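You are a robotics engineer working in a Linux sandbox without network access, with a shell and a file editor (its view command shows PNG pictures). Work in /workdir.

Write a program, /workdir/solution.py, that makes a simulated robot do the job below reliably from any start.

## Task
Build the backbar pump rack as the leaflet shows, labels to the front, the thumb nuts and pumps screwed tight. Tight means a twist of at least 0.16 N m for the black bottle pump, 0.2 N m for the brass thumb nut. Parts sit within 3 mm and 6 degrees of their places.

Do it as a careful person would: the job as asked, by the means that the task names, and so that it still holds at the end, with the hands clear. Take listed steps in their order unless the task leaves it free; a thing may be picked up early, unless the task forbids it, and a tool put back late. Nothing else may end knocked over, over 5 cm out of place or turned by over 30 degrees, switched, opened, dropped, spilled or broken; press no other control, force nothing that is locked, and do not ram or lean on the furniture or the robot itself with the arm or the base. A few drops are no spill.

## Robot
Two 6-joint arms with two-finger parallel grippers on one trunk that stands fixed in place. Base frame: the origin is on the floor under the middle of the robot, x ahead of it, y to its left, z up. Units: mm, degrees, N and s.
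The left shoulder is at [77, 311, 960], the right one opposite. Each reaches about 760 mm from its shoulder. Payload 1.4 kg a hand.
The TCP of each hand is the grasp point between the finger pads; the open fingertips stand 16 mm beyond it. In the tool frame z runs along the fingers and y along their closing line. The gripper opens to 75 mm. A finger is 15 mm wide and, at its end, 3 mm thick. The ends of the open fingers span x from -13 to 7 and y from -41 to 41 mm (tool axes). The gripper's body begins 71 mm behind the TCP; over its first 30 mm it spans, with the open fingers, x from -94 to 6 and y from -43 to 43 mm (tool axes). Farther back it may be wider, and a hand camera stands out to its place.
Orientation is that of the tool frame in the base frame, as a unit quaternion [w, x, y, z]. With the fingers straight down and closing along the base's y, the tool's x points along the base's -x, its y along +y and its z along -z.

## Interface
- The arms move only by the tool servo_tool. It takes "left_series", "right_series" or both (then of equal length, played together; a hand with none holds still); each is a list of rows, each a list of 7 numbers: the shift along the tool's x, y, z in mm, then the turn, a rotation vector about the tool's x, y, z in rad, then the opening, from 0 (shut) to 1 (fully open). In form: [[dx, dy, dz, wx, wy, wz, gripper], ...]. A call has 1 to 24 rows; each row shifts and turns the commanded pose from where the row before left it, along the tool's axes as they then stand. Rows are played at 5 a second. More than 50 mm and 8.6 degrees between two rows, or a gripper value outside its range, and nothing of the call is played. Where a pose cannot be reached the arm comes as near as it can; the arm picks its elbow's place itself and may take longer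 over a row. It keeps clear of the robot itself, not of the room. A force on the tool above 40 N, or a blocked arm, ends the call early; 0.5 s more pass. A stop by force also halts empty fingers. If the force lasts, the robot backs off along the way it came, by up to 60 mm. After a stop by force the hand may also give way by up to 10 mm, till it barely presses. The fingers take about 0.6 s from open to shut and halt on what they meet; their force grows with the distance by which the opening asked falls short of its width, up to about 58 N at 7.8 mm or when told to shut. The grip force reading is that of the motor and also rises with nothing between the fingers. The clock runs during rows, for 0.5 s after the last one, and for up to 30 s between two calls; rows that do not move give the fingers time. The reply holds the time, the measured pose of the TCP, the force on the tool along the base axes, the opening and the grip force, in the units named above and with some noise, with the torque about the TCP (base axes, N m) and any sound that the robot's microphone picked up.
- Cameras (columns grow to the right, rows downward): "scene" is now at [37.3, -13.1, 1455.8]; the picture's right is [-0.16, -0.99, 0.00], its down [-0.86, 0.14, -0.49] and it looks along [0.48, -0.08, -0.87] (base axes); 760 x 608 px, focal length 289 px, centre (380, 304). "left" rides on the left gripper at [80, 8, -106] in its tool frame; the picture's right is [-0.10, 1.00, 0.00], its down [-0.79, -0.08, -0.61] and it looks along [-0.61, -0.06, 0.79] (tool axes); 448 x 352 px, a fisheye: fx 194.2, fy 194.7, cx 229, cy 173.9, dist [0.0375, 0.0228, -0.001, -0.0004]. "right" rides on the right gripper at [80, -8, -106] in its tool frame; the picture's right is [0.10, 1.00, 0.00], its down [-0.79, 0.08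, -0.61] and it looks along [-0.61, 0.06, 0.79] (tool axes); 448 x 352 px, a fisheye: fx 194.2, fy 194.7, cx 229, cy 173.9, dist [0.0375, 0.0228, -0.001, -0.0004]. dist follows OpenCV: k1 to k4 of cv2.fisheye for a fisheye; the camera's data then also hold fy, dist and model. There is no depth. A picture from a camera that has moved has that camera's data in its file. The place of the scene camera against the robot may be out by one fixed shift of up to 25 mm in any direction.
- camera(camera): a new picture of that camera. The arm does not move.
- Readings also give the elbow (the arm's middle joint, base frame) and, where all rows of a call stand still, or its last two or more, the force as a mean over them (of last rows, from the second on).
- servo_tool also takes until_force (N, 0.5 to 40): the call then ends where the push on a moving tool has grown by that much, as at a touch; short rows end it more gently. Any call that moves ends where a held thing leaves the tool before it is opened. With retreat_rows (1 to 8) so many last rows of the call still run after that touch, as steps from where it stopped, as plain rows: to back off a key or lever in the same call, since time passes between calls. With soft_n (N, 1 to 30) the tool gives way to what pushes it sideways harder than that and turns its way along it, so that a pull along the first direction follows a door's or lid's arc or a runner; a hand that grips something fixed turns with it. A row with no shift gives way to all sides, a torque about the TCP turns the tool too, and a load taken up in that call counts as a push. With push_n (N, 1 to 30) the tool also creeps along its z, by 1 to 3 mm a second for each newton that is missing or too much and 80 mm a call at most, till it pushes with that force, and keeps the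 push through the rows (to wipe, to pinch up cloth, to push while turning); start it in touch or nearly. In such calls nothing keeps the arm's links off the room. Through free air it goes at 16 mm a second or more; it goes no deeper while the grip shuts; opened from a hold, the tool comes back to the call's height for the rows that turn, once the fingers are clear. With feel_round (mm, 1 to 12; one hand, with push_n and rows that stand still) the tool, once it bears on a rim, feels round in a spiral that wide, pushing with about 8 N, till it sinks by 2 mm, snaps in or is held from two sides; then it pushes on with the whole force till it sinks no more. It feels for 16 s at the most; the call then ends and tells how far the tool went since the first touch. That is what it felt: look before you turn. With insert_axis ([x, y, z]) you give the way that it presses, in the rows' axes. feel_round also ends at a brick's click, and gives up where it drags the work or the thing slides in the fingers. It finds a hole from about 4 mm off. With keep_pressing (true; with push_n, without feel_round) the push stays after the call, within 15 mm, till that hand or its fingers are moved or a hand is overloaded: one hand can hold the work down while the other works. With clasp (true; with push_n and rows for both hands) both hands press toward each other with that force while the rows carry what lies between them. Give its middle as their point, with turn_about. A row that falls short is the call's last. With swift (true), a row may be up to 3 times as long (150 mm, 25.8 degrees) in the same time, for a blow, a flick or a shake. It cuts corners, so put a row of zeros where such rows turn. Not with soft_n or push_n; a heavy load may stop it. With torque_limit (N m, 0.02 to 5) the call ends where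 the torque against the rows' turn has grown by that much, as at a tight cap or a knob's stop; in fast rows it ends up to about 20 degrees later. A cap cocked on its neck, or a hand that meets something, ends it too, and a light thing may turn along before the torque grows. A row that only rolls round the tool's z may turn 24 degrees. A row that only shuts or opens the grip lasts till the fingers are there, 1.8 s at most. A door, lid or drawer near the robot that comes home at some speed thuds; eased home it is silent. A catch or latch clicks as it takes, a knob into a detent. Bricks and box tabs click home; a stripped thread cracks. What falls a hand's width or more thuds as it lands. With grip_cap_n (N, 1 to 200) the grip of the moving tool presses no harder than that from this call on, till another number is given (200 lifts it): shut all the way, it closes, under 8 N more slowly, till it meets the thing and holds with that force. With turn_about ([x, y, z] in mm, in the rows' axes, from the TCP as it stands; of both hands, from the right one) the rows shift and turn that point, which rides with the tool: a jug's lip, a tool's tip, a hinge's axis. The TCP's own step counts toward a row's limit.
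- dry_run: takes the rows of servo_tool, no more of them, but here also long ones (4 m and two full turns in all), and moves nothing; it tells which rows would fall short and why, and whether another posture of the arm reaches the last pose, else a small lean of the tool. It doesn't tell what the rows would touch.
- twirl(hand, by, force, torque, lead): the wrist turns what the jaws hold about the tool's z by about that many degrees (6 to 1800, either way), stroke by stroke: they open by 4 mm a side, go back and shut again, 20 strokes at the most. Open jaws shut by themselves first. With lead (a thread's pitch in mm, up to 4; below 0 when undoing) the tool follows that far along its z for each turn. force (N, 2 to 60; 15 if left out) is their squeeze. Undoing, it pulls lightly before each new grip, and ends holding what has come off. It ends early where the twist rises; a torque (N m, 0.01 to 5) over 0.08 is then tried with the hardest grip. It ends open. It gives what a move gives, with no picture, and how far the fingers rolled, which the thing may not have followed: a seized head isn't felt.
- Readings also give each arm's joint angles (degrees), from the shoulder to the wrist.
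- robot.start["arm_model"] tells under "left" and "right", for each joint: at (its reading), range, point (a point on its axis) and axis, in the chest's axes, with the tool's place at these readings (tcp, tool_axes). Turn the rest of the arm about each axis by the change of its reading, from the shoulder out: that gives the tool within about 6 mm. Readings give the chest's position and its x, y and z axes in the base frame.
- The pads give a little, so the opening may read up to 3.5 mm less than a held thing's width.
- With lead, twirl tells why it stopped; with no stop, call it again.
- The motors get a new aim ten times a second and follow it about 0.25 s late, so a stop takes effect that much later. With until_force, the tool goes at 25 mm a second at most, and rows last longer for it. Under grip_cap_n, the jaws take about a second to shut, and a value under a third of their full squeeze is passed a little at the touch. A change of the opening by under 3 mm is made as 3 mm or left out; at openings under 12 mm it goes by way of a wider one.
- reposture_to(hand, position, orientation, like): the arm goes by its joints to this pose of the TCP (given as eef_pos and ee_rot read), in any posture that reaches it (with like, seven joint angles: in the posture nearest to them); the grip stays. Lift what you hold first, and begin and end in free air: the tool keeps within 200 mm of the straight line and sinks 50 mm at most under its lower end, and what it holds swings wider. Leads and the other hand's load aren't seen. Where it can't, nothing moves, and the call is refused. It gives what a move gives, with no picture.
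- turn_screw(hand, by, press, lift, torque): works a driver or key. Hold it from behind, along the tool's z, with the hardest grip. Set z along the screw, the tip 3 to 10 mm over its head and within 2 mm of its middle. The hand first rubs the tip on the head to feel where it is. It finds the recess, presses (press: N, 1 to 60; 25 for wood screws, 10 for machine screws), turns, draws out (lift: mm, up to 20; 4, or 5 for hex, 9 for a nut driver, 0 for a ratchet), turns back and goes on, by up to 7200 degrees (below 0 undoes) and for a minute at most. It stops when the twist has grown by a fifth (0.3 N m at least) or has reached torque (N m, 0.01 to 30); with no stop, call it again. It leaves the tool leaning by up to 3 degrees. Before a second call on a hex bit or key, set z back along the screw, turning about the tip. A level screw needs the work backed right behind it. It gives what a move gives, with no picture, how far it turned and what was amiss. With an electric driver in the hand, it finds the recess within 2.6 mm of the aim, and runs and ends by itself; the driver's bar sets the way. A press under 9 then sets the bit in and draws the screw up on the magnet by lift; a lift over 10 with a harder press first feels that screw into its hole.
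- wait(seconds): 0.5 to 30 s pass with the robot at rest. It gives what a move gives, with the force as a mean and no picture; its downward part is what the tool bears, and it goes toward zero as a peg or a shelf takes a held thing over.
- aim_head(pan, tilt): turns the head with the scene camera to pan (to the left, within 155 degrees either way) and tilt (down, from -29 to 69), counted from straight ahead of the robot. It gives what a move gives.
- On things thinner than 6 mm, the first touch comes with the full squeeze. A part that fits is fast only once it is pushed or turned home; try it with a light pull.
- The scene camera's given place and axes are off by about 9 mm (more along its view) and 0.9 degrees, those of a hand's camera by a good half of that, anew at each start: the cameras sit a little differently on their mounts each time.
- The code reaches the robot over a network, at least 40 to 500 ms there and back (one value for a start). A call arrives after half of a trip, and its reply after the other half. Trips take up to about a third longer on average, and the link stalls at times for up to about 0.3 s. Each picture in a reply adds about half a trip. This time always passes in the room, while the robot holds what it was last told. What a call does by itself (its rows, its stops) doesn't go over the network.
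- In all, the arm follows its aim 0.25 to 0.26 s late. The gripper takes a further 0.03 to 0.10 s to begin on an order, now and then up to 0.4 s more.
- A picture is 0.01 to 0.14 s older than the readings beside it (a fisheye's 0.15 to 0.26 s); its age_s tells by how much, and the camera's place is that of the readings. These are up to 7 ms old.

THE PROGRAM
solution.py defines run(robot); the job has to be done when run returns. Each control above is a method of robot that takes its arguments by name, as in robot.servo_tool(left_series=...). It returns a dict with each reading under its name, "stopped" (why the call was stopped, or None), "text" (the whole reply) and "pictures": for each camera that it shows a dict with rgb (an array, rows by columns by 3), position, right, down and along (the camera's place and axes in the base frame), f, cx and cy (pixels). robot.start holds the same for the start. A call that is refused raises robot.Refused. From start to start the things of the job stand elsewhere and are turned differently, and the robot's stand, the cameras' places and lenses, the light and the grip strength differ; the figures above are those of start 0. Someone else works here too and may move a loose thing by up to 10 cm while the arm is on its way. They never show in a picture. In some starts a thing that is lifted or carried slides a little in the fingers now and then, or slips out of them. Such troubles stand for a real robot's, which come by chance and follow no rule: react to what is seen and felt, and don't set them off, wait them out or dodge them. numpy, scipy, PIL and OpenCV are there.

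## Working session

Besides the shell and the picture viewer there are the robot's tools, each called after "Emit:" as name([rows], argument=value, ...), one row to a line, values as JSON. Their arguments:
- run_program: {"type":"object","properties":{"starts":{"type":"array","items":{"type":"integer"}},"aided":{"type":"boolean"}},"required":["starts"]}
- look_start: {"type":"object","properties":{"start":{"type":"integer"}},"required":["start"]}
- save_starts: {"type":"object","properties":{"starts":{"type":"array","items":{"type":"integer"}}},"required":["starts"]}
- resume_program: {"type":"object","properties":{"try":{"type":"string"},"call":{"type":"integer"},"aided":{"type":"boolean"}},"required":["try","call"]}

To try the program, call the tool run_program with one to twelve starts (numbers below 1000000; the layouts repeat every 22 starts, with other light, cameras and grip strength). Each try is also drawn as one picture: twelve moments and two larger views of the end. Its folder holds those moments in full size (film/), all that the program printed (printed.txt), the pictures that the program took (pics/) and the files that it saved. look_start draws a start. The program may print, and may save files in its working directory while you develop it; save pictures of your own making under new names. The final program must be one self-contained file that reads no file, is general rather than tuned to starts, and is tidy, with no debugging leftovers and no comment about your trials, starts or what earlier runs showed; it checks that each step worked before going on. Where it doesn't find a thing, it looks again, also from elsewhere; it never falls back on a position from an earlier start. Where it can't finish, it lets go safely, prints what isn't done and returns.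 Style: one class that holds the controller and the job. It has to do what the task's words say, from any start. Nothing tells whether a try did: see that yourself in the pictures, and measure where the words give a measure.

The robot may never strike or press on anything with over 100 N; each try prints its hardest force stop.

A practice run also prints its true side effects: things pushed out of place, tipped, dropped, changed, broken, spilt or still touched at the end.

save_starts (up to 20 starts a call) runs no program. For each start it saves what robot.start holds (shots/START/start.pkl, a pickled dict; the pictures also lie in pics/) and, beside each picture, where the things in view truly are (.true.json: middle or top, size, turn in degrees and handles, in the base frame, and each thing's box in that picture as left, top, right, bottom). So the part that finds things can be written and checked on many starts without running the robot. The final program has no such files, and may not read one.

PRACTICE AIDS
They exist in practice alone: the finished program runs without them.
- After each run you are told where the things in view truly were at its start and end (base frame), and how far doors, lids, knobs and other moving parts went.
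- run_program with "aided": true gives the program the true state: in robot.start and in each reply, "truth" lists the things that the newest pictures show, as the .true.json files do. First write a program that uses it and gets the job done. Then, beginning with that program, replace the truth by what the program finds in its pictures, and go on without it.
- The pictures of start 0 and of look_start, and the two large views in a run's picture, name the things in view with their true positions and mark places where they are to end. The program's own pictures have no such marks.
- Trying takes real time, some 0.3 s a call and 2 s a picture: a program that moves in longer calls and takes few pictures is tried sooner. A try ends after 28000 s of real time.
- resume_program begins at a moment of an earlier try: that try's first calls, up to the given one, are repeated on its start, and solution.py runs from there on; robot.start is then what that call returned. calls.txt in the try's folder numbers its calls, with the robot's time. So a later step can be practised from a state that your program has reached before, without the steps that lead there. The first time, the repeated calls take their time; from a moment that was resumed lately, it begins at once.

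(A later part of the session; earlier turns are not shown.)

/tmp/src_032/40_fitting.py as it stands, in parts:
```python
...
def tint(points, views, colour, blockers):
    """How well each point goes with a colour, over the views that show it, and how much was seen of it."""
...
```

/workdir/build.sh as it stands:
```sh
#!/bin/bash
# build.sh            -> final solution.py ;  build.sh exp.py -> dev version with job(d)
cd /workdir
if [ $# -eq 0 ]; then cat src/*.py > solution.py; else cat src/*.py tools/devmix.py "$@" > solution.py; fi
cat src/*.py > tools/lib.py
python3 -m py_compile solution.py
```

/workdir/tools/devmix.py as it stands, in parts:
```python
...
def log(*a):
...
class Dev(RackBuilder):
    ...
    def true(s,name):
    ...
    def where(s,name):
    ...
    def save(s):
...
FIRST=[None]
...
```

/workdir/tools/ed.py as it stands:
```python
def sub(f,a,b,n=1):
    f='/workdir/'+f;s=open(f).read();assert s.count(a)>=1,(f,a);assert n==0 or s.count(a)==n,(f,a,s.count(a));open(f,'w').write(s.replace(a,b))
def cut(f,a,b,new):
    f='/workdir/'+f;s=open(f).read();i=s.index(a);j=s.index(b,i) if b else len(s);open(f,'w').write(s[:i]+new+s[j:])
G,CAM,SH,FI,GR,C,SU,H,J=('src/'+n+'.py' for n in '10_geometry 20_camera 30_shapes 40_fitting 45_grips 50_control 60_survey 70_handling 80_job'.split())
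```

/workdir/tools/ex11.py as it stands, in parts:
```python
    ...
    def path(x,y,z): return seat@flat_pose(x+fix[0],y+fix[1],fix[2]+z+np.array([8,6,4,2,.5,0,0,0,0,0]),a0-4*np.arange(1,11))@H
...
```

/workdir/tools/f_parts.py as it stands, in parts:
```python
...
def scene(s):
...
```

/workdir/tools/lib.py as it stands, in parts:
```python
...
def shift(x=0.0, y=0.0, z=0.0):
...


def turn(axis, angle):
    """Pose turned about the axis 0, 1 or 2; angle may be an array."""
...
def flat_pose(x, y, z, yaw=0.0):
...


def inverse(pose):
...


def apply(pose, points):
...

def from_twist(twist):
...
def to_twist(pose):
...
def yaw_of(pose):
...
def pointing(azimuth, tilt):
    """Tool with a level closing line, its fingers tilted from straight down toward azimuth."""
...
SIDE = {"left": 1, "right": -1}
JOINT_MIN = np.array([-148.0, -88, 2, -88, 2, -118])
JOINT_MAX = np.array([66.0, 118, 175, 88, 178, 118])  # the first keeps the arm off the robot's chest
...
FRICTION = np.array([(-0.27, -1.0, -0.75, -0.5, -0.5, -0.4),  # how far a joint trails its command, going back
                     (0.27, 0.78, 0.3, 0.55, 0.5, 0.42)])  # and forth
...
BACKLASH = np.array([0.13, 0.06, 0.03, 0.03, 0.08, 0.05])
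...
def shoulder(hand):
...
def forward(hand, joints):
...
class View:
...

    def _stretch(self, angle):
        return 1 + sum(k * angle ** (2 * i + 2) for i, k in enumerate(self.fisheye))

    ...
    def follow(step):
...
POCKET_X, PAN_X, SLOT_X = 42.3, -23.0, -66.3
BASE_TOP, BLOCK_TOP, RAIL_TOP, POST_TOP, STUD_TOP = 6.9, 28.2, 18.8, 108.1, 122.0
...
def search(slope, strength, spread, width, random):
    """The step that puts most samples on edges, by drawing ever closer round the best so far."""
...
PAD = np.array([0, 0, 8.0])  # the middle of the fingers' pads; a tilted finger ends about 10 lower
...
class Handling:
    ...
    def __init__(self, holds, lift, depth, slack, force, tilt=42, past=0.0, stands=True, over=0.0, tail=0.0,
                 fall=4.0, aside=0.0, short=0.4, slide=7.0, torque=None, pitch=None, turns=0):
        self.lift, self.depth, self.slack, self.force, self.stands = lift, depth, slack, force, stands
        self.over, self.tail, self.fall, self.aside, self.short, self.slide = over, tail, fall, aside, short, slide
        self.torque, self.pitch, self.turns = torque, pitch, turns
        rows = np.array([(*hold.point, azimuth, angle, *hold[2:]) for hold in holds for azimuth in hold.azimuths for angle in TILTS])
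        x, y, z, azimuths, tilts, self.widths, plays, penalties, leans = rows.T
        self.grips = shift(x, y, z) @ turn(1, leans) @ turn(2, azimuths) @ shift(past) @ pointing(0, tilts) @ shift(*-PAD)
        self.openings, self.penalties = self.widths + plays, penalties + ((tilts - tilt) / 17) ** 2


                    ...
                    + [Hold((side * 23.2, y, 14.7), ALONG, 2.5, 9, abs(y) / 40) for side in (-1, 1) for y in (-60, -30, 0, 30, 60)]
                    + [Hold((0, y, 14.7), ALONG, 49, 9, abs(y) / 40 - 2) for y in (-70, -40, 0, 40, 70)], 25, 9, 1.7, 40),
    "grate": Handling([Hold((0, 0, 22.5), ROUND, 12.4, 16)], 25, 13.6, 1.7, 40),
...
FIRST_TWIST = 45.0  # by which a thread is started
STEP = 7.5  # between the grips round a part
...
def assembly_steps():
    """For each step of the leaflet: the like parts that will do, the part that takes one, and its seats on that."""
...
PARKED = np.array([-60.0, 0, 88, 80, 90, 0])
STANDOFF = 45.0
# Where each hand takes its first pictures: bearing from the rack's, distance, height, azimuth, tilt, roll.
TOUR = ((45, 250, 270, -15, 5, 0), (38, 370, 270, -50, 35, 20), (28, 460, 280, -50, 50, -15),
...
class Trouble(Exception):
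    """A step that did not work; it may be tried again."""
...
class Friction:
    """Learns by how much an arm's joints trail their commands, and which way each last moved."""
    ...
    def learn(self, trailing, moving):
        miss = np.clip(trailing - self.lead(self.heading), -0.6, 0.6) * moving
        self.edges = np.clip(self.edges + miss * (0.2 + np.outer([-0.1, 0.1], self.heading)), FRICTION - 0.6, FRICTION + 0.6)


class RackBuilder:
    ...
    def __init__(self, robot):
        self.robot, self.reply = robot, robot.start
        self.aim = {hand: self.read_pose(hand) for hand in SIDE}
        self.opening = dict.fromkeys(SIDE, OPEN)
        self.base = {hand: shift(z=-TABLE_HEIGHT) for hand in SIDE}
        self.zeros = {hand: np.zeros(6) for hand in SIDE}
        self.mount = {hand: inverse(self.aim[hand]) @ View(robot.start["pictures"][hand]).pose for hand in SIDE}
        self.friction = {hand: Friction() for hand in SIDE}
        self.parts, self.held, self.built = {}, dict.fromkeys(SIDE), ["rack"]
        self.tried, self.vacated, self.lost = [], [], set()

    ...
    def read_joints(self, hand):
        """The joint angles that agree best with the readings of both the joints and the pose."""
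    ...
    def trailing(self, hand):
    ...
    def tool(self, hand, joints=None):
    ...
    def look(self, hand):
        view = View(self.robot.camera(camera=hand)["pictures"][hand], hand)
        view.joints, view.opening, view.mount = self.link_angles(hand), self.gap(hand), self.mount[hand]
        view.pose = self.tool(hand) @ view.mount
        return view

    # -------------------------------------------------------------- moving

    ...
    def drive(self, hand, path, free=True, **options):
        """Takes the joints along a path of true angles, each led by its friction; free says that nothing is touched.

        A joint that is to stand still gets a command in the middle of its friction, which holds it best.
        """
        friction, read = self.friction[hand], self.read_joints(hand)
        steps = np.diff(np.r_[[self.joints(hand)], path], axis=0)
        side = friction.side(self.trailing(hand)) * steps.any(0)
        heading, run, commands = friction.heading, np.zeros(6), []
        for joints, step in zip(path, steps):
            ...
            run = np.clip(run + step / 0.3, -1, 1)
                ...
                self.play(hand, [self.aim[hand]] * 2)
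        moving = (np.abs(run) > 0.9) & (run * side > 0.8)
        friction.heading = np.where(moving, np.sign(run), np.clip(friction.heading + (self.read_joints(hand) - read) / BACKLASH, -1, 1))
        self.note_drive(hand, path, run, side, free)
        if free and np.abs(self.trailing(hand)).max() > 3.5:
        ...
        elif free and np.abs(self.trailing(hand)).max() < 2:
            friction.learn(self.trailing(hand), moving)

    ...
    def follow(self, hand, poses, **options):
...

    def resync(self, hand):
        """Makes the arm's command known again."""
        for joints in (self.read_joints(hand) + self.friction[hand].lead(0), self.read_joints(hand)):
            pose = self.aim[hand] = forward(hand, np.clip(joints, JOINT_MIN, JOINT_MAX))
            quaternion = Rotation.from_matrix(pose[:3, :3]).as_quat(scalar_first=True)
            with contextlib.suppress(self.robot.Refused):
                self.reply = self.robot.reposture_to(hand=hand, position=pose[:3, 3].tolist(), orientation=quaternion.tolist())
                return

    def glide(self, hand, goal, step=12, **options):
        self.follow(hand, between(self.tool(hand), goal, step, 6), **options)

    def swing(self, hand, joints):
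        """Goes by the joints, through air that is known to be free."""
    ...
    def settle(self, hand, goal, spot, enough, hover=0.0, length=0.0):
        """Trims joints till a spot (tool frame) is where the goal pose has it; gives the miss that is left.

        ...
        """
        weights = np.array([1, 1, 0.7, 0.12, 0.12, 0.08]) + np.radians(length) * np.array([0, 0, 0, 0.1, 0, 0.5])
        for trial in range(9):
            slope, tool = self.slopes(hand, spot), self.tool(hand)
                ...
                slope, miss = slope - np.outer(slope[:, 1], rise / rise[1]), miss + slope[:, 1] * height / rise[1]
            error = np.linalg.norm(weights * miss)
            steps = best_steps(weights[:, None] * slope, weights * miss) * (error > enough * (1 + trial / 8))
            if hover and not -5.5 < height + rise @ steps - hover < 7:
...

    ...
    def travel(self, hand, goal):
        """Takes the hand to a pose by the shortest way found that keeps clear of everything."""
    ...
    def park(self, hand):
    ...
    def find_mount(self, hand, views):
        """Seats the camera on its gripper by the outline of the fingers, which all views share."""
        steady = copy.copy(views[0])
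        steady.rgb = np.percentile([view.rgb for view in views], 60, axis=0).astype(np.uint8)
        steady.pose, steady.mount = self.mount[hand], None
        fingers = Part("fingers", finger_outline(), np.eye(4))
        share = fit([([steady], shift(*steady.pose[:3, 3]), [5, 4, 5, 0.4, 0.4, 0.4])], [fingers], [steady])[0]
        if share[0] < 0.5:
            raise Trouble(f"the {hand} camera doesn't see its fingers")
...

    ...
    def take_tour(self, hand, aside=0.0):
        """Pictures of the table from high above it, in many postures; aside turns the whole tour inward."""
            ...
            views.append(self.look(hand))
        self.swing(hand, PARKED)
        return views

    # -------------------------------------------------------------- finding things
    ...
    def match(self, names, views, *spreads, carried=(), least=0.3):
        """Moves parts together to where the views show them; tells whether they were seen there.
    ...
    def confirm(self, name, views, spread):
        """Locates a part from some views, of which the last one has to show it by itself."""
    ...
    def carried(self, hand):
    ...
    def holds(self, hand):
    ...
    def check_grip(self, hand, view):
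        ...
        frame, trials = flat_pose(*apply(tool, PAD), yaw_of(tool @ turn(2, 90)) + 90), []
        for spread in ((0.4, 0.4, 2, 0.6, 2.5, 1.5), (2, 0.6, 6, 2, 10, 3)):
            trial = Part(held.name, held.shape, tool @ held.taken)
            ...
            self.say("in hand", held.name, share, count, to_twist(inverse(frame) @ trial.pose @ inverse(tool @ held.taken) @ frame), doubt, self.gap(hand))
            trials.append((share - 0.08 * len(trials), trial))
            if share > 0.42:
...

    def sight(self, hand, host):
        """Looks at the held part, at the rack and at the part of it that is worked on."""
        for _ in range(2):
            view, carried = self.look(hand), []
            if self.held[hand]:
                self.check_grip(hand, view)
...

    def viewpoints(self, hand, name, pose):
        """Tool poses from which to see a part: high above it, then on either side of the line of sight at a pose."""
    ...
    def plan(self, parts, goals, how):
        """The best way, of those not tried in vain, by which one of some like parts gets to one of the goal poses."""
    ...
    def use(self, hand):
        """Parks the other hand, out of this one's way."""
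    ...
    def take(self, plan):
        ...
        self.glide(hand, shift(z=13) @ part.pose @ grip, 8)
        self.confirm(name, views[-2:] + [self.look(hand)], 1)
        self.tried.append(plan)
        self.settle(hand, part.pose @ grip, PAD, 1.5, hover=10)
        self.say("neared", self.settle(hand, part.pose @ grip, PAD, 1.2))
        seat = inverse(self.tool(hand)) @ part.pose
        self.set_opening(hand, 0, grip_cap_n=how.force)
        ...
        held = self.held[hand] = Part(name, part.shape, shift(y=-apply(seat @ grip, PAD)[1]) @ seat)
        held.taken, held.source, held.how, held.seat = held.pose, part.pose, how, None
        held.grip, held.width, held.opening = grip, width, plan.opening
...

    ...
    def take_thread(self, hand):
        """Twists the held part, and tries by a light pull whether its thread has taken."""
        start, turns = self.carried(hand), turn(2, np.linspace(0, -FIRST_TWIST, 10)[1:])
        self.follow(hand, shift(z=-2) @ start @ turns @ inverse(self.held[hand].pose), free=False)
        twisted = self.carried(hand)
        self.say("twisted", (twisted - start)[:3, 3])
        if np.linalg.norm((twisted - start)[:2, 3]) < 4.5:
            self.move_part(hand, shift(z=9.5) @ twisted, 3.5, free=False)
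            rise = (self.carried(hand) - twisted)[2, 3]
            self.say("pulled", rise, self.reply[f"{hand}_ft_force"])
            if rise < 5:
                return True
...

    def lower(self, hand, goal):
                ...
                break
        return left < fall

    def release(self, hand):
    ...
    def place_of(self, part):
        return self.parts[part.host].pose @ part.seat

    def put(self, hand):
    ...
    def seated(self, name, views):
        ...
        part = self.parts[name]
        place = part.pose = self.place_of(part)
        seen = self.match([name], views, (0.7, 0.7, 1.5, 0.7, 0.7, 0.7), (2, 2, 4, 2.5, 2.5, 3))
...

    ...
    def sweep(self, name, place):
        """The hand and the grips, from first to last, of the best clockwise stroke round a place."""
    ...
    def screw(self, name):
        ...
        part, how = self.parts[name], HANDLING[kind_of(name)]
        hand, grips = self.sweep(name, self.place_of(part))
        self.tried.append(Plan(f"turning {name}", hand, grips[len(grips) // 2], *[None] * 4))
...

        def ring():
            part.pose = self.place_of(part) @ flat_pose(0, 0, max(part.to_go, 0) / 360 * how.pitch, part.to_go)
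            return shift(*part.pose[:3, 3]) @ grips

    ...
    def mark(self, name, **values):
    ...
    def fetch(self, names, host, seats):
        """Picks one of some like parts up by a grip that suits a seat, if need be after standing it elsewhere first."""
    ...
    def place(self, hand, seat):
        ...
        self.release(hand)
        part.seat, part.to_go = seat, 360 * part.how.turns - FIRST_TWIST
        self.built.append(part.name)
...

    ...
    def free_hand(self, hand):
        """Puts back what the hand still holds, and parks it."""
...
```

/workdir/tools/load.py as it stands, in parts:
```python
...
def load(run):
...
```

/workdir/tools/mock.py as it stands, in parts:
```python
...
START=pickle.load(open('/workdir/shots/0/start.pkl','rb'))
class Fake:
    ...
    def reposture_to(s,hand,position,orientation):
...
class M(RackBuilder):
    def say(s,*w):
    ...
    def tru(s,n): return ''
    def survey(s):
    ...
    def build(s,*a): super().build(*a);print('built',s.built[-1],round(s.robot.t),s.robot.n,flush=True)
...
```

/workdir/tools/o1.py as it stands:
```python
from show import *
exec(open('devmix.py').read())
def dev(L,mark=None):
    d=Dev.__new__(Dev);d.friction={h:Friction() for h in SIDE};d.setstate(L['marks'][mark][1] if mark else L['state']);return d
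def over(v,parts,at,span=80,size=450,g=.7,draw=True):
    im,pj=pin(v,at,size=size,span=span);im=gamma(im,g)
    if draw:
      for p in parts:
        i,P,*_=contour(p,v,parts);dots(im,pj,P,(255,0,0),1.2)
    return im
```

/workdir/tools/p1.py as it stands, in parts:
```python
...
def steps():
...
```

```bash
cd /workdir/tools; python3 - <<'E'
import json,glob,collections
c=collections.Counter()
for f in glob.glob('/workdir/shots/*/pics/*.true.json')+glob.glob('/workdir/shots/*/*.true.json'):
    j=json.load(open(f));j=j if isinstance(j,list) else j.get('things',j)
    for t in j: c[t['name']]+=1
print(c)
E
python3 m3.py | cut -c1-200; ls ../runs/036_start41; cat ../runs/036_start41/printed.txt | head -20; tail -3 ../runs/036_start41/calls.txt
```

```text
Counter({'black bottle pump': 216, 'brass thumb nut': 144, 'purple backbar bottle': 72, 'purple name tag': 72, 'orange backbar bottle': 72, 'orange name tag': 72, 'green backbar bottle': 72, 'green name tag': 72, 'white keeper plate': 72, 'black drip pan': 72, 'steel drip grate': 72, 'wooden plate rest': 45, 'wooden tag holder': 42, 'small yellow t-shirt': 42, 'steel pump rack': 3})
034_start0   wrist ( 0.02 -0.04  35) hi (-0.01  0.01 229) mean ( 0.07 -0.09 133) wrist ( 0.03 -0.03  38) hi (-0.00 -0.00 251) mean ( 0.09 -0.10 151)
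034_start1   wrist ( 0.02 -0.06  37) hi ( 0.01 -0.02 238) mean ( 0.07 -0.09 146) wrist ( 0.03 -0.06  35) hi (-0.00 -0.02 234) mean ( 0.06 -0.08 139)
034_start10  wrist ( 0.07 -0.11  36) hi ( 0.02 -0.03 247) mean ( 0.11 -0.15 144) wrist ( 0.07 -0.12  35) hi ( 0.01 -0.03 241) mean ( 0.10 -0.14 147)
034_start12  wrist ( 0.00 -0.05  38) hi (-0.00 -0.00 254) mean ( 0.04 -0.09 157) wrist ( 0.04 -0.04  50) hi ( 0.00 -0.02 253) mean ( 0.09 -0.12 157)
034_start13  wrist ( 0.04 -0.09  33) hi ( 0.02 -0.03 236) mean ( 0.09 -0.12 145) wrist ( 0.06 -0.08  39) hi ( 0.00 -0.00 254) mean ( 0.10 -0.11 169)
034_start16  wrist ( 0.03 -0.02  36) hi ( 0.01 -0.01 246) mean ( 0.08 -0.08 144) wrist ( 0.05 -0.04  38) hi ( 0.00 -0.01 253) mean ( 0.10 -0.10 147)
034_start18  wrist (-0.01 -0.06  28) hi (-0.00 -0.03 232) mean ( 0.05 -0.10 120) wrist ( 0.00 -0.06  35) hi (-0.00 -0.01 249) mean ( 0.04 -0.10 148)
034_start2   wrist ( 0.12 -0.10  37) hi ( 0.06 -0.04 227) mean ( 0.15 -0.15 125) wrist ( 0.10 -0.09  29) hi ( 0.02 -0.03 243) mean ( 0.13 -0.14 139)
034_start21  wrist ( 0.02 -0.04  39) hi ( 0.01 -0.02 244) mean ( 0.07 -0.10 146) wrist (-0.01 -0.00  37) hi (-0.02  0.00 250) mean ( 0.04 -0.06 154)
034_start4   wrist ( 0.01 -0.06  37) hi (-0.00 -0.01 253) mean ( 0.05 -0.11 155) wrist ( 0.03 -0.06  33) hi ( 0.01 -0.01 240) mean ( 0.06 -0.09 151)
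034_start7   wrist ( 0.04 -0.09  41) hi ( 0.01 -0.02 248) mean ( 0.08 -0.13 142) wrist (-0.02 -0.05  37) hi (-0.02 -0.01 253) mean ( 0.03 -0.09 148)
034_start9   wrist (-0.01  0.02  33) hi (-0.01  0.02 236) mean ( 0.04 -0.05 135) wrist ( 0.03 -0.02  37) hi ( 0.00  0.00 249) mean ( 0.06 -0.07 151)
036_start22  wrist ( 0.03 -0.08  37) hi ( 0.00 -0.02 253) mean ( 0.09 -0.15 147) wrist ( 0.04 -0.09  23) hi ( 0.02 -0.02 215) mean ( 0.08 -0.13 124)
036_start23  wrist (-0.04 -0.02  32) hi (-0.03  0.01 241) mean ( 0.02 -0.07 135) wrist (-0.01 -0.04  37) hi (-0.02 -0.01 244) mean ( 0.05 -0.08 134)
036_start25  wrist ( 0.01 -0.08  32) hi ( 0.00 -0.03 246) mean ( 0.06 -0.13 135) wrist ( 0.13 -0.17  34) hi ( 0.01 -0.07 251) mean ( 0.16 -0.20 146)
036_start27  wrist ( 0.06 -0.06  32) hi ( 0.02 -0.04 249) mean ( 0.11 -0.13 150) wrist ( 0.04 -0.04  32) hi ( 0.00 -0.02 247) mean ( 0.09 -0.10 141)
036_start29  wrist ( 0.10 -0.13  30) hi ( 0.05 -0.06 218) mean ( 0.13 -0.16 123) wrist ( 0.04 -0.08  36) hi ( 0.00 -0.02 249) mean ( 0.09 -0.13 143)
036_start32  wrist ( 0.05 -0.11  38) hi ( 0.00 -0.02 253) mean ( 0.09 -0.15 144) wrist ( 0.05 -0.11  32) hi ( 0.00 -0.02 246) mean ( 0.08 -0.14 138)
036_start34  wrist ( 0.04 -0.13  34) hi ( 0.01 -0.04 247) mean ( 0.07 -0.16 141) wrist ( 0.04 -0.11  33) hi ( 0.00 -0.02 248) mean ( 0.09 -0.15 140)
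036_start35  wrist (-0.00 -0.07  37) hi (-0.03 -0.01 241) mean ( 0.04 -0.10 140) wrist ( 0.01 -0.05  34) hi (-0.01 -0.00 252) mean ( 0.05 -0.08 155)
036_start37  wrist ( 0.02 -0.07  36) hi (-0.00 -0.01 251) mean ( 0.05 -0.09 146) wrist ( 0.07 -0.09  38) hi ( 0.00 -0.00 254) mean ( 0.12 -0.13 154)
036_start39  wrist (-0.05  0.01  42) hi (-0.05  0.01 248) mean ( 0.01 -0.05 147) wrist ( 0.01  0.00  35) hi (-0.00  0.00 252) mean ( 0.06 -0.05 152)
036_start40  wrist ( 0.02 -0.06  28) hi ( 0.01 -0.02 235) mean ( 0.07 -0.10 123) wrist ( 0.04 -0.06  25) hi ( 0.01 -0.02 220) mean ( 0.07 -0.10 124)
036_start41  wrist ( 0.07 -0.06  36) hi ( 0.02 -0.01 240) mean ( 0.11 -0.10 132) wrist ( 0.00 -0.01  33) hi (-0.02 -0.00 241) mean ( 0.06 -0.08 135)
calls.txt
film
film.png
log.pkl
log.txt
pics
printed.txt
solution.py
built 12 in 2376
1205 2368.8 s camera
1206 2374.4 s servo_tool
1207 2375.5 s servo_tool
```

```bash
cd /workdir/tools; python3 - <<'E'
import json,glob,collections
for s in (0,1,5,18):
  for f in glob.glob(f'/workdir/shots/{s}/pics/*scene.true.json'):
    j=json.load(open(f));j=j if isinstance(j,list) else j.get('things',j)
    for t in j:
        if 'shirt' in t['name'] or 'holder' in t['name']: print(s,{k:v for k,v in t.items() if k!='box'})
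E
cat > f1.py <<'E'
from ed import *
# white balance
sub(C,'''        self.friction = {hand: Friction() for hand in SIDE}
''','''        self.friction, self.balance = {hand: Friction() for hand in SIDE}, dict.fromkeys(SIDE, 1.0)
''')
sub(C,'''        view.pose = self.tool(hand) @ view.mount
        return view
''','''        view.pose = self.tool(hand) @ view.mount
        view.tint(self.balance[hand])
        return view
''')
sub(CAM,'''    def _stretch(self, angle):''','''    def tint(self, gains):
        self.rgb = np.rint(self.rgb * gains).clip(0, 255).astype(np.uint8)

    def _stretch(self, angle):''')
cut(C,'''        """Seats the camera on its gripper''','''        steady.pose, steady.mount =''','''        """Seats the camera on its gripper by the outline of the fingers, and balances its colours by the wrist."""
        steady = copy.copy(views[0])
        steady.rgb = np.percentile([view.rgb for view in views], 60, axis=0).astype(np.uint8)
        wrist = steady.rgb[-27:-7, 200:260].mean((0, 1)) + 6
        self.balance[hand] = np.clip(wrist[1] * WRIST_TINT / wrist, 0.85, 1.18)
        for view in views + [steady]:
            view.tint(self.balance[hand])
''')
sub(C,"if share[0] < 0.5:","if share[0] < 0.35:")
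sub(C,"STANDOFF = 45.0\n","WRIST_TINT = np.array([1.035, 1, 0.937])\n")
# both hands resynced
cut(C,'''    def resync(self, hand):''','''    def glide(''','''    def resync(self, hand):
        """Makes the commands known again; what ends one arm's move also sets the other's command to where it is."""
        for arm in sorted(SIDE, key=lambda arm: arm == hand):
            self.friction[arm].centre()
            for lead in (self.friction[arm].lead(0) * (arm == hand), 0):
                pose = self.aim[arm] = forward(arm, np.clip(self.read_joints(arm) + lead, JOINT_MIN, JOINT_MAX))
                quaternion = Rotation.from_matrix(pose[:3, :3]).as_quat(scalar_first=True)
                with contextlib.suppress(self.robot.Refused):
                    self.reply = self.robot.reposture_to(hand=arm, position=pose[:3, 3].tolist(), orientation=quaternion.tolist())
                    break

''')
sub(C,'''        self.edges = np.clip(self.edges + miss * (0.2 + np.outer([-0.1, 0.1], self.heading)), FRICTION - 0.6, FRICTION + 0.6)
''','''        self.edges = self.edges + miss * (0.2 + np.outer([-0.1, 0.1], self.heading))
        middle = (self.edges - FRICTION).mean(0)
        self.edges = FRICTION + middle.clip(-1.1, 1.1) + (self.edges - FRICTION - middle).clip(-0.35, 0.35)

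    def centre(self):
        """Forgets most of what was learnt of an error in the command."""
        self.edges = self.edges - 0.7 * (self.edges - FRICTION).mean(0)
''')
sub(SU,'''            self.swing(hand, PARKED)
            self.resync(hand)
''','''            self.swing(hand, PARKED)
        self.resync(hand)
''')
E
python3 f1.py; grep -n "STANDOFF" ../src/*.py; grep -n -A28 "432 \|^.* plan nut 1" ../runs/036_start32/log.txt | grep -E "plan|settle|neared|closed|TROUBLE" | sed -n 1,50p | cut -c1-150
```

```text
0 {'name': 'wooden tag holder', 'centre': [405.0, 32.0, 748.0], 'size': [224.0, 32.0, 16.0], 'yaw': -95.0, 'tilt': 0, 'foot_top_z': [740.0, 756.0]}
0 {'name': 'small yellow t-shirt', 'centre': [538.0, 558.0, 770.0], 'corners': [[520.0, 649.0, 772.0], [434.0, 488.0, 742.0], [597.0, 473.0, 746.0], [620.0, 645.0, 747.0]], 'top_z': 841.0, 'own_corners': [[522.0, 593.0, 748.0], [520.0, 566.0, 741.0], [452.0, 501.0, 741.0], [638.0, 587.0, 741.0]], 'lies_open': 0.21, 'neck': [563.0, 516.0, 741.0]}
1 {'name': 'small yellow t-shirt', 'centre': [438.0, 558.0, 770.0], 'corners': [[420.0, 649.0, 772.0], [334.0, 488.0, 742.0], [497.0, 473.0, 746.0], [520.0, 645.0, 747.0]], 'top_z': 841.0, 'own_corners': [[422.0, 593.0, 748.0], [420.0, 566.0, 741.0], [352.0, 501.0, 741.0], [538.0, 587.0, 741.0]], 'lies_open': 0.21, 'neck': [463.0, 516.0, 741.0]}
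5 {'name': 'wooden tag holder', 'centre': [425.0, -14.0, 748.0], 'size': [224.0, 32.0, 16.0], 'yaw': -108.0, 'tilt': 0, 'foot_top_z': [740.0, 756.0]}
5 {'name': 'small yellow t-shirt', 'centre': [538.0, 558.0, 770.0], 'corners': [[520.0, 649.0, 772.0], [434.0, 488.0, 742.0], [597.0, 473.0, 746.0], [620.0, 645.0, 747.0]], 'top_z': 841.0, 'own_corners': [[522.0, 593.0, 748.0], [520.0, 566.0, 741.0], [452.0, 501.0, 741.0], [638.0, 587.0, 741.0]], 'lies_open': 0.21, 'neck': [563.0, 516.0, 741.0]}
18 {'name': 'wooden tag holder', 'centre': [408.0, -282.0, 748.0], 'size': [224.0, 32.0, 16.0], 'yaw': -149.0, 'tilt': 0, 'foot_top_z': [740.0, 756.0]}
480:696 1587 plan nut 1 right [ 7.88  9.   78.38 78.38] -105.03 25.0 25.5
485-701 1626   settle 0 12.91 [ 1.31 -2.08  0.   -1.49 -1.62  0.14] [ 0.    0.    0.   -0.48  0.27  0.  ]
486-702 1629   settle 1 13.71 [-2.83  2.14  0.   -0.75 -1.09  0.09] [ 0.    0.    0.    0.69  0.   -0.71]
487-703 1631   settle 2 15.84 [-4.21  3.38 -0.   -0.95 -1.23 -0.22] [ 0.    0.    0.    1.11  0.   -0.7 ]
488-704 1633   settle 3 17.92 [-4.89  4.01  0.   -1.23 -1.42 -0.69] [ 0.    1.79  0.    1.32  0.   -0.66]
489-705 1635   settle 4 9.88 [-3.04  2.8   0.   -1.88 -1.87 -1.51] [0.   0.   0.   0.91 0.   0.  ]
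490-706 1637   settle 5 11.32 [-4.16  3.7   0.   -2.07 -2.09 -1.52] [0.   0.   0.   1.23 0.   0.  ]
491-707 1640   settle 6 14.64 [-4.23  3.33  0.   -2.66 -2.77 -1.56] [ 0.    0.    0.    1.06  0.   -0.84]
492-708 1642   settle 7 18.03 [-5.06  3.93  0.   -3.04 -3.06 -2.07] [ 0.    1.85  0.    1.26  0.   -1.03]
493-709 1644   settle 8 11.77 [-2.53  1.75  0.   -4.13 -3.92 -2.96] [ 0.    0.    0.    0.52  0.   -0.91]
494-709 1644   settle 0 11.77 [ -8.38   7.02 -11.77  -2.61  -2.18  -2.94] [ 0.    2.46  0.    0.52  0.   -0.93]
495-710 1646   settle 1 6.3 [-7.74  5.36 -6.3  -3.81 -2.7  -3.6 ] [ 0.    1.45  0.    0.97  0.3  -0.92]
496-711 1648   settle 2 7.07 [-9.05  3.69 -7.07 -5.14 -2.71 -4.05] [ 0.    1.33  0.    0.92  1.11 -1.04]
497-712 1650   settle 3 7.25 [-9.07  4.09 -7.25 -5.96 -3.04 -5.06] [ 0.    1.43  0.    0.94  1.   -1.  ]
498-713 1652   settle 4 7.6 [-9.71  4.94 -7.6  -6.6  -3.17 -6.11] [ 0.    1.59  0.    1.1   0.92 -0.95]
499-714 1654   settle 5 8.09 [-10.42   5.74  -8.09  -7.5   -3.47  -7.09] [ 0.    1.78  0.    1.25  0.86 -0.96]
500-715 1656   settle 6 8.49 [-10.8    6.33  -8.49  -8.45  -3.82  -7.99] [ 0.    1.93  0.    1.32  0.78 -0.95]
501-719 1662   settle 7 9.26 [-12.77   8.65  -9.26  -9.25  -4.04  -9.02] [ 0.75  1.79  0.    1.65  2.16 -1.19]
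502-720 1665   settle 8 9.71 [-11.7    8.58  -9.71  -9.55  -5.07 -11.05] [ 0.76  1.92  0.    1.38  1.88 -0.96]
503-720 1665 neared 16.1
504-721 1666 closed 0.0 0.0
505-721 1666 TROUBLE the fingers missed the nut 1
518:767 1757 plan nut 1 right [ 4.28  7.69 52.51 59.19] -52.52 25.0 25.5
527-776 1786   settle 0 13.4 [ 7.04 -2.45  0.   -0.97 -2.6   0.21] [ 0.    0.    0.   -2.07  0.   -0.61]
528-777 1789   settle 1 15.84 [-0.81  0.35  0.   -0.23 -1.11 -0.56] [0. 0. 0. 0. 0. 0.]
529-777 1789   settle 0 15.84 [-10.07   3.06 -15.84   0.58   1.71  -0.55] [0.   2.87 0.   0.25 0.   0.  ]
530-778 1791   settle 1 0.04 [-0.72  0.34 -0.04 -0.22 -1.05 -0.59] [ 0.  0.  0.  0. -0. -0.]
531-778 1791 neared 0.81
532-779 1792 closed 24.0 49.6
537-784 1802   settle 0 12.01 [ 0.45 -0.69  0.    0.17 -1.37 -0.04] [ 0.  0.  0.  0.  0. -0.]
541-785 1802   settle 0 11.66 [ 0.86 -0.4   0.    0.36 -1.63 -0.01] [ 0.    0.    0.   -0.14  0.   -0.64]
542-786 1805   settle 1 11.07 [ 2.08  0.23  0.    0.6  -1.8  -0.49] [ 0.    0.    0.   -0.49  0.    0.  ]
543-787 1807   settle 2 10.21 [ 1.56  0.13  0.    0.56 -1.59 -0.48] [ 0.    0.    0.   -0.36  0.    0.  ]
544-788 1809   settle 3 10.31 [-0.03 -0.14  0.    0.5  -1.24 -0.48] [0. 0. 0. 0. 0. 0.]
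546-790 1813   settle 0 5.08 [ 2.22  0.14  0.    0.57 -1.26 -0.47] [ 0.    0.    0.   -0.5   0.   -0.27]
```

```bash
cd /workdir; python3 - <<'E'
import glob,re,collections
R=collections.defaultdict(list)
for f in sorted(glob.glob('runs/03[46]_*/log.txt')):
    last=None;plan=None
    for l in open(f):
        if ' plan ' in l: plan=l.split()
        if ' lowered ' in l: last=[float(x) for x in re.search(r'\[([^]]*)\]',l).group(1).split()]
        if ' entered ' in l: ent=(last,int(l.split()[3]))
        if l.startswith('DONE'):
            k=[w for w in ('bottle','keeper','pan','grate','tag') if w in l]
            if k: R[k[0]].append((f[5:-8],ent,plan[-1],plan[-2]))
for k in ('keeper','pan','grate'):
    print(k)
    for f,(l,t),w,tl in R[k]: print('  ',f,l,t,w,tl)
for k in ('bottle','tag'):
    print(k,sorted((round(l[2],1)) for f,(l,t),w,tl in R[k])[-12:],sorted(round((l[0]**2+l[1]**2)**.5,1) for f,(l,t),w,tl in R[k])[-12:],[t for f,(l,t),w,tl in R[k]])
E
```

```text
keeper
   034_start0 [-0.7, 0.65, -0.02, -0.2, -0.24, -0.19] 0 40.0 50.47
   034_start1 [0.84, -0.52, 0.35, 0.04, -0.49, 0.12] 0 40.0 25.0
   034_start10 [0.24, 0.19, -0.3, -0.06, -0.0, -0.0] 0 40.0 25.0
   034_start12 [0.2, 0.12, 1.2, -0.2, 0.09, -0.04] 0 40.0 50.0
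   034_start13 [0.17, 0.09, 0.67, -0.12, -0.29, 0.03] 1 40.0 45.55
   034_start16 [-1.42, 0.95, 0.79, 0.06, 0.2, -0.01] 2 40.0 50.0
   034_start18 [-0.05, -0.97, 1.24, -0.07, -0.29, -0.2] 0 40.0 30.0
   034_start2 [-0.52, -0.21, 0.74, -0.3, -0.05, 0.06] 0 40.0 45.55
   034_start21 [0.28, -0.19, 1.16, 0.07, -0.13, -0.0] 0 40.0 40.66
   034_start4 [0.4, 1.12, 1.07, 0.06, 0.33, -0.01] 2 40.0 40.0
   034_start7 [-1.3, 0.15, -0.18, 0.12, -0.08, 0.05] 0 40.0 45.55
   034_start9 [-0.21, 0.18, 0.34, 0.06, -0.05, 0.02] 0 40.0 25.0
   036_start22 [-0.97, -0.53, 0.92, -0.28, 0.01, -0.04] 0 40.0 28.9
   036_start23 [-0.21, 0.14, 0.33, 0.16, -0.12, -0.0] 0 40.0 25.0
   036_start27 [-0.84, 0.33, -0.84, -0.14, 0.12, -0.06] 1 40.0 51.62
   036_start29 [0.2, -0.85, -1.04, -0.12, 0.06, -0.04] 1 40.0 45.55
   036_start32 [-0.12, 0.17, 0.8, 0.03, 0.03, 0.02] 0 40.0 24.81
   036_start34 [-0.51, 0.26, 0.73, -0.11, 0.22, -0.04] 1 40.0 50.0
   036_start35 [0.36, -0.53, 0.14, 0.09, 0.07, -0.16] 1 40.0 50.0
   036_start37 [-0.42, -0.34, -0.18, 0.03, 0.11, 0.05] 0 40.0 50.0
   036_start39 [-0.69, -0.15, 1.0, -0.04, -0.26, 0.01] 0 40.0 40.66
   036_start40 [-0.62, -0.04, -0.06, 0.08, -0.05, 0.16] 0 40.0 30.0
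   036_start41 [-0.04, -0.13, -0.51, -0.13, -0.18, -0.03] 0 40.0 25.0
pan
   036_start22 [1.96, 0.8, 0.42, 0.48, 0.01, -0.04] 0 2.5 40.0
   036_start23 [0.04, -0.68, 0.6, -0.15, 0.29, -0.11] 0 2.5 35.0
   036_start27 [-0.56, 1.16, 2.35, 0.12, -0.18, -0.04] 0 2.5 45.0
   036_start29 [1.58, -0.65, 0.91, 0.1, 0.32, -0.12] 0 2.5 50.0
   036_start34 [-0.69, 0.98, 1.72, -0.03, -0.05, -0.23] 0 2.5 40.0
   036_start35 [2.68, 5.33, 3.83, 1.58, 0.23, -0.24] 0 2.5 40.0
   036_start37 [-0.74, -0.75, 0.39, 0.29, 0.2, -0.06] 0 2.5 40.0
   036_start39 [-0.77, 1.81, 0.58, 0.47, -0.13, -0.14] 0 2.5 35.0
   036_start40 [-1.59, -2.19, -1.12, -0.03, 0.35, -0.17] 0 2.5 35.0
   036_start41 [-0.54, 0.45, 1.6, 0.04, 0.09, 0.03] 0 2.5 45.0
grate
   036_start22 [-1.03, 0.16, 1.47, -0.11, 0.46, 0.21] 0 12.4 50.0
   036_start23 [1.34, 2.68, 1.07, 0.1, -0.32, 0.21] 0 12.4 45.0
   036_start27 [0.08, -0.56, 1.88, -0.14, 0.39, 0.03] 0 12.4 45.0
   036_start29 [2.74, 0.21, 1.79, 0.23, -0.18, -0.21] 0 12.4 45.0
   036_start34 [-0.1, 0.36, 1.66, -0.03, 0.17, 0.05] 0 12.4 45.0
   036_start37 [1.11, 1.07, 2.26, 0.02, 0.33, -0.21] 0 12.4 45.0
   036_start39 [-0.16, -0.15, 1.63, 0.11, 0.11, 0.12] 0 12.4 50.0
   036_start40 [0.73, -2.79, 1.85, -0.36, -0.47, -0.23] 0 12.4 45.0
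   036_start41 [0.13, 1.83, 2.03, 0.35, -0.21, 0.15] 0 12.4 50.0
bottle [2.3, 2.4, 2.4, 2.4, 2.5, 2.5, 2.5, 2.8, 2.8, 3.1, 4.0, 6.1] [2.7, 2.7, 2.7, 2.9, 3.0, 3.1, 3.3, 3.8, 4.0, 5.5, 6.4, 8.2] [0, 1, 0, 0, 0, 1, 3, 4, 0, 0, 0, 5, 7, 0, 3, 0, 0, 0, 0, 0, 0, 0, 1, 0, 0, 0, 0, 1, 2, 0, 0, 0, 0, 1, 0, 0, 0, 0, 0, 0, 0, 0, 0, 8, 0, 0, 0, 0, 0, 0, 0, 0, 0, 0, 0, 0, 0, 0, 0, 0, 0, 0, 0, 0, 0, 0, 0]
tag [1.2, 1.2, 1.4, 1.4, 1.5, 1.6, 1.6, 1.9, 1.9, 2.0, 2.2, 2.3] [0.9, 0.9, 0.9, 1.0, 1.1, 1.2, 1.4, 1.4, 1.5, 1.7, 1.9, 3.0] [0, 0, 2, 0, 0, 0, 24, 0, 0, 0, 0, 0, 1, 0, 0, 0, 0, 0, 0, 1, 1, 0, 0, 0, 0, 0, 0]
```

```bash
cd /workdir/tools; cat > f2.py <<'E'
from ed import *
# joints that creep teach the friction too
sub(C,'''        moving = (np.abs(run) > 0.9) & (run * side > 0.8)
        friction.heading = np.where(moving, np.sign(run), np.clip(friction.heading + (self.read_joints(hand) - read) / BACKLASH, -1, 1))
''','''        moving, moved = (np.abs(run) > 0.9) & (run * side > 0.8), self.read_joints(hand) - read
        friction.heading = np.where(moving, np.sign(run), np.clip(friction.heading + moved / BACKLASH, -1, 1))
''')
sub(C,"friction.learn(self.trailing(hand), moving)","friction.learn(self.trailing(hand), moving | ~steps.any(0) & (np.abs(moved) > 0.3))")
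# settle levels a tool that has come aslant
sub(C,'''        weights = np.array([1, 1, 0.7, 0.12, 0.12, 0.08]) + np.radians(length) * np.array([0, 0, 0, 0.1, 0, 0.5])
        for trial''','''        usual = np.array([1, 1, 0.7, 0.12, 0.12, 0.08]) + np.radians(length) * np.array([0, 0, 0, 0.1, 0, 0.5])
        for trial''')
sub(C,'''            error = np.linalg.norm(weights * miss)
''','''            weights = np.maximum(usual, np.linalg.norm(miss[3:]) > 2.8)
            error = np.linalg.norm(weights * miss)
''')
sub(H,'''        self.confirm(name, views[-2:] + [self.look(hand)], 1)
''','''        self.match([name], views[-2:] + [self.look(hand)], (1.5, 1.5, 0.5, 0.1, 0.1, 1.5))
''')
sub(H,'''        self.say("neared", self.settle(hand, part.pose @ grip, PAD, 1.2))
''','''        if self.settle(hand, part.pose @ grip, PAD, 1.2) > 4.5:
            raise Trouble(f"the fingers don't get round the {name}")
''')
# in hand
sub(H,'''        for spread in ((0.4, 0.4, 2, 0.6, 2.5, 1.5), (2, 0.6, 6, 2, 10, 3)):''','''        swing = min(np.ptp(held.shape.skin, axis=0).max() / 60, 1)
        for spread in ((0.4, 0.4, 2, 0.6, 2.5 * swing, 1.5), (2, 0.6, 6, 2, 10 * swing, 3)):''')
sub(H,"share - 0.08 * len(trials)","share - 0.13 * len(trials)")
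# anchor
sub(H,'''        """Looks at the held part, at the rack and at the part of it that is worked on."""
''','''        """Looks at the held part, at the rack and at the part of it that is worked on."""
        for part in map(self.parts.get, self.built[1:]):  # a part's play in its seat has to be seen again and again
            part.pose = self.place_of(part) @ from_twist(0.7 * to_twist(inverse(self.place_of(part)) @ part.pose))
''')
sub(H,'''        return self.parts[part.host].pose @ part.seat
''','''        """Where a part belongs; one that has taken its thread is as far up as it still has to go."""
        return self.parts[part.host].pose @ part.seat @ flat_pose(0, 0, max(part.to_go, 0) / 360 * part.how.pitch, part.to_go)
''')
sub(H,"held.taken, held.source, held.how, held.seat = held.pose, part.pose, how, None","held.taken, held.source, held.how, held.seat, held.to_go = held.pose, part.pose, how, None, 0")
sub(GR,"torque=None, pitch=None, turns=0","torque=None, pitch=0, turns=0")
sub(H,"hand, grips = self.sweep(name, self.place_of(part))","hand, grips = self.sweep(name, self.parts[part.host].pose @ part.seat)")
sub(H,"part.pose = self.place_of(part) @ flat_pose(0, 0, max(part.to_go, 0) / 360 * how.pitch, part.to_go)","part.pose = self.place_of(part)")
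sub(J,"part.seat, part.to_go = seat, 360 * part.how.turns - FIRST_TWIST","part.seat, part.to_go = seat, max(360 * part.how.turns - FIRST_TWIST, 0)")
# lower
sub(H,'''        return left < fall
''','''        return left < fall and np.linalg.norm((self.carried(hand) - goal)[:2, 3]) < 3 + fall / 2
''')
sub(GR,"25, 9, 1.7, 40),","25, 9, 1.7, 40, fall=3),")
# pump twist
cut(H,'''        """Twists the held part, and tries''','''        twisted = self.carried(hand)''','''        """Twists the held part, and tries by a light pull whether its thread has taken.

        A pump ends facing the way that it faced when the thread took, so it is started a second time from the front.
        """
        held, start = self.held[hand], self.carried(hand)
        stages = [0, -FIRST_TWIST] + [-yaw_of(inverse(self.place_of(held)) @ start), -FIRST_TWIST] * bool(held.how.tail)
        for first, last in zip(stages, stages[1:]):
            self.follow(hand, shift(z=-2) @ start @ turn(2, np.linspace(first, last, 10)[1:]) @ inverse(held.pose), free=False)
            self.say("stage", yaw_of(inverse(self.place_of(held)) @ self.carried(hand)), (self.carried(hand) - start)[:3, 3], self.trailing(hand))
''')
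E
python3 f2.py; cat > drop1.py <<'E'
import random
class Dropped(Trouble): pass
def drop_job(d,names,host,seats,rnd):
    """takes a part, and lets go of it somewhere on its way"""
    hand=d.fetch(names,host,seats);held=d.held[hand];how=held.how
    drive=d.drive
    def cut(h,path,*a,**k):
        n=len(path);i=rnd.randint(max(n//8,1),n-1)
        op=np.where(np.arange(n)>=i,held.width+16,0)[:min(i+4,n)]
        log('DROP',held.name,'row',i,'of',n,'at',(d.tool(h,path[i])@held.pose)[:3,3])
        d.drops.append((held.name,d.tool(h,path[i])@held.pose))
        try: drive(h,path[:len(op)],openings=op)
        except Trouble as t: log('  ',t)
        raise Dropped('dropped')
    d.drive=cut
    try: d.travel(hand,shift(-how.aside)@shift(z=how.depth+how.over+(how.tail+12 if how.tail else 24))@d.place_of(held)@inverse(held.pose))
    finally: del d.drive
def job(d):
    d.drops=[];s=round(FIRST[0][0]*1000+FIRST[0][1]*10);rnd=random.Random(s);S=assembly_steps()
    d.survey();d.mark('surveyed')
    pre={0:-8,1:-15,2:-30,3:-20}.get(START()%22 if START()>=0 else 9)
    todo=[11,12,4,5,8,7]+rnd.sample([3,9,10],2)+[0,1]
    if pre:
        d.build(*S[2]);enter=d.enter
        tt=d.take_thread
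        def take_thread(hand):
            d.follow(hand,shift(z=6)@d.carried(hand)@turn(2,np.linspace(0,0,2))@inverse(d.held[hand].pose),free=False)
            return tt(hand)
        hov=d.hover
        d.hover=lambda hand,pose,enough: hov(hand,pose@turn(2,pre),enough)
        try: d.build(*S[6]);n=d.built[-1];log('PUMP',pre,d.parts[n].to_go,d.tru(n),d.tru('green bottle'))
        except Trouble as t: log('FAILED',t)
        del d.hover
        todo=[11,4,8,0]
    for k in todo:
        names,host,seats=S[k];names=[n for n in names if n in d.parts and n not in d.built]
        if host not in d.built: host,seats='rack',(shift(PAN_X,0,BASE_TOP) if k==10 else shift(POCKET_X,{6:-72,7:0,8:72}[k],BASE_TOP))@seats
        log('=== STEP',k,names)
        try: drop_job(d,names,host,seats,rnd)
        except Trouble as t:
            log('T',t)
            for h in SIDE:
                if d.held[h] and (isinstance(t,Dropped) or not d.holds(h)): d.held[h]=None
            try:
                for h in SIDE:
                    if not isinstance(t,Dropped): d.free_hand(h)
            except Trouble as t: log('T2',t)
    for h in SIDE: d.park(h)
    d.mark('dropped');views=[v for h in SIDE for v in d.take_tour(h)];d.mark('toured');d.save()
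    T=d.robot.truth
    for name,pose in d.drops:
        w=name.split();key={'nut':'thumb nut','pump':'bottle pump','keeper':'keeper','pan':'drip pan'}.get(w[0],w[0])
        c=[t for v in views for t in v.truth if key in t['name'] and (w[-1].isdigit() or w[-1] in t['name'])]
        c=[t for t in c if all(np.linalg.norm(apply(d.base['left'],t['centre'])[:2]-p.pose[:2,3])>14 for p in d.parts.values() if p.name.split()[0]==w[0] and w[-1].isdigit())]
        c=list({tuple(t['centre']):t for t in c}.values())
        for t in c: log('LANDED',name,pose[:3,3],apply(d.base['left'],t['centre']),t)
        if not c: continue
        t=min(c,key=lambda t:np.linalg.norm(apply(d.base['left'],t['centre'])[:2]-pose[:2,3])) if not w[-1].isdigit() else c[[n for n,_ in d.drops if n.split()[0]==w[0]].index(name)%len(c)]
        at=apply(d.base['left'],t['centre'])
        if at[2]<-20: continue
        h=min(SIDE,key=lambda h:np.linalg.norm(apply(d.base[h],shoulder(h))-at));to=at-apply(d.base[h],shoulder(h))
        try:
            d.use(h);d.opening[h]=60
            for p in d.viewpoints(h,name,shift(*at[:2],max(at[2],35))@pointing(np.degrees(np.arctan2(to[1],to[0])),35)):
                d.travel(h,p);d.look(h)
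        except Trouble as e: log('T3',e)
        d.mark('seen '+name,truth=t)
E
cd ..; ./build.sh tools/drop1.py && cat tools/starts.json | head -c 300; cd tools; timeout 500 python3 mock.py 0 "" 1 2>&1 | tail -5; head -30 mock.py
```

```text
{"0": [264.8, 456.4, 1001.2], "1": [276.7, 443.0, 999.4], "2": [299.0, 146.2, 1003.8], "3": [254.2, 470.0, 1000.0], "4": [287.9, 166.5, 1023.7], "5": [267.4, 459.3, 1002.0], "6": [281.6, 178.4, 1002.8], "7": [240.7, 480.3, 1002.3], "8": [257.6, 467.4, 1020.4], "9": [281.2, 437.7, 999.7], "10": [281.built grate 1350 573
built purple tag 1396 591
built orange tag 1441 610
built green tag 1489 629
The rack is built.
"""offline smoke test: ideal arms with a friction band, vision stubbed, random faults"""
from p1 import *
import lib,traceback
START=pickle.load(open('/workdir/shots/0/start.pkl','rb'))
class Fake:
    class Refused(Exception): pass
    def __init__(s,rng):
        s.start=START;s.rng=rng;s.t=0;s.n=0
        s.q={h:np.delete(START[f'{h}_joint angles'],2).astype(float) for h in SIDE};s.aim={h:forward(h,s.q[h]) for h in SIDE};s.gap=dict.fromkeys(SIDE,75.);s.stuck=False
    def reply(s,stopped=None):
        r=dict(text='',stopped=stopped,time_s=s.t);s.n+=1
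        for h in SIDE:
            P=forward(h,s.q[h]);r.update({f'{h}_eef_pos':P[:3,3],f'{h}_ee_rot':Rotation.from_matrix(P[:3,:3]).as_quat(scalar_first=True),f'{h}_opening':s.gap[h],f'{h}_joint angles':np.insert(s.q[h],2,0),f'{h}_finger_force':0,f'{h}_ft_force':np.zeros(3),f'{h}_wrist_torque':np.zeros(3)})
        return r
    def camera(s,camera): s.t+=.4;return dict(pictures=START['pictures'])
    def reposture_to(s,hand,position,orientation):
        P=shift(*position);P[:3,:3]=Rotation.from_quat(orientation,scalar_first=True).as_matrix();s.aim[hand]=P;s.t+=1;return s.reply()
    def servo_tool(s,**k):
        h='left' if 'left_series' in k else 'right';rows=k[h+'_series'];assert 0<len(rows)<=24;d=s.d
        fn=[f.name for f in traceback.extract_stack()];s.t+=.2*len(rows)+.7
        for r in rows:
            assert np.linalg.norm(r[:3])<=50*(3 if k.get('swift') else 1) and 0<=r[6]<=1
            s.aim[h]=s.aim[h]@from_twist(np.r_[r[:3],np.degrees(r[3:6])]);c=solve_arm(h,s.aim[h])[0]
            hold='take_thread' in fn and fn[-6]=='move_part' and s.n%5
            if not hold: s.q[h]=np.clip(s.q[h],c-FRICTION[1],c-FRICTION[0])
            if r[6]>0: s.gap[h]=75*r[6]
            elif not d.held[h]: s.gap[h]=(d.tried[-1].width or HANDLING[kind_of(d.built[-1])].widths[0]) if s.rng.random()>FAULT else 0
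        if 'torque_limit' in k and d.parts[d.built[-1]].to_go<20: return s.reply('stopped by torque')
        if d.held[h] and s.rng.random()<FAULT/10: s.gap[h]=0;return s.reply('held thing left the tool')
        return s.reply()
```

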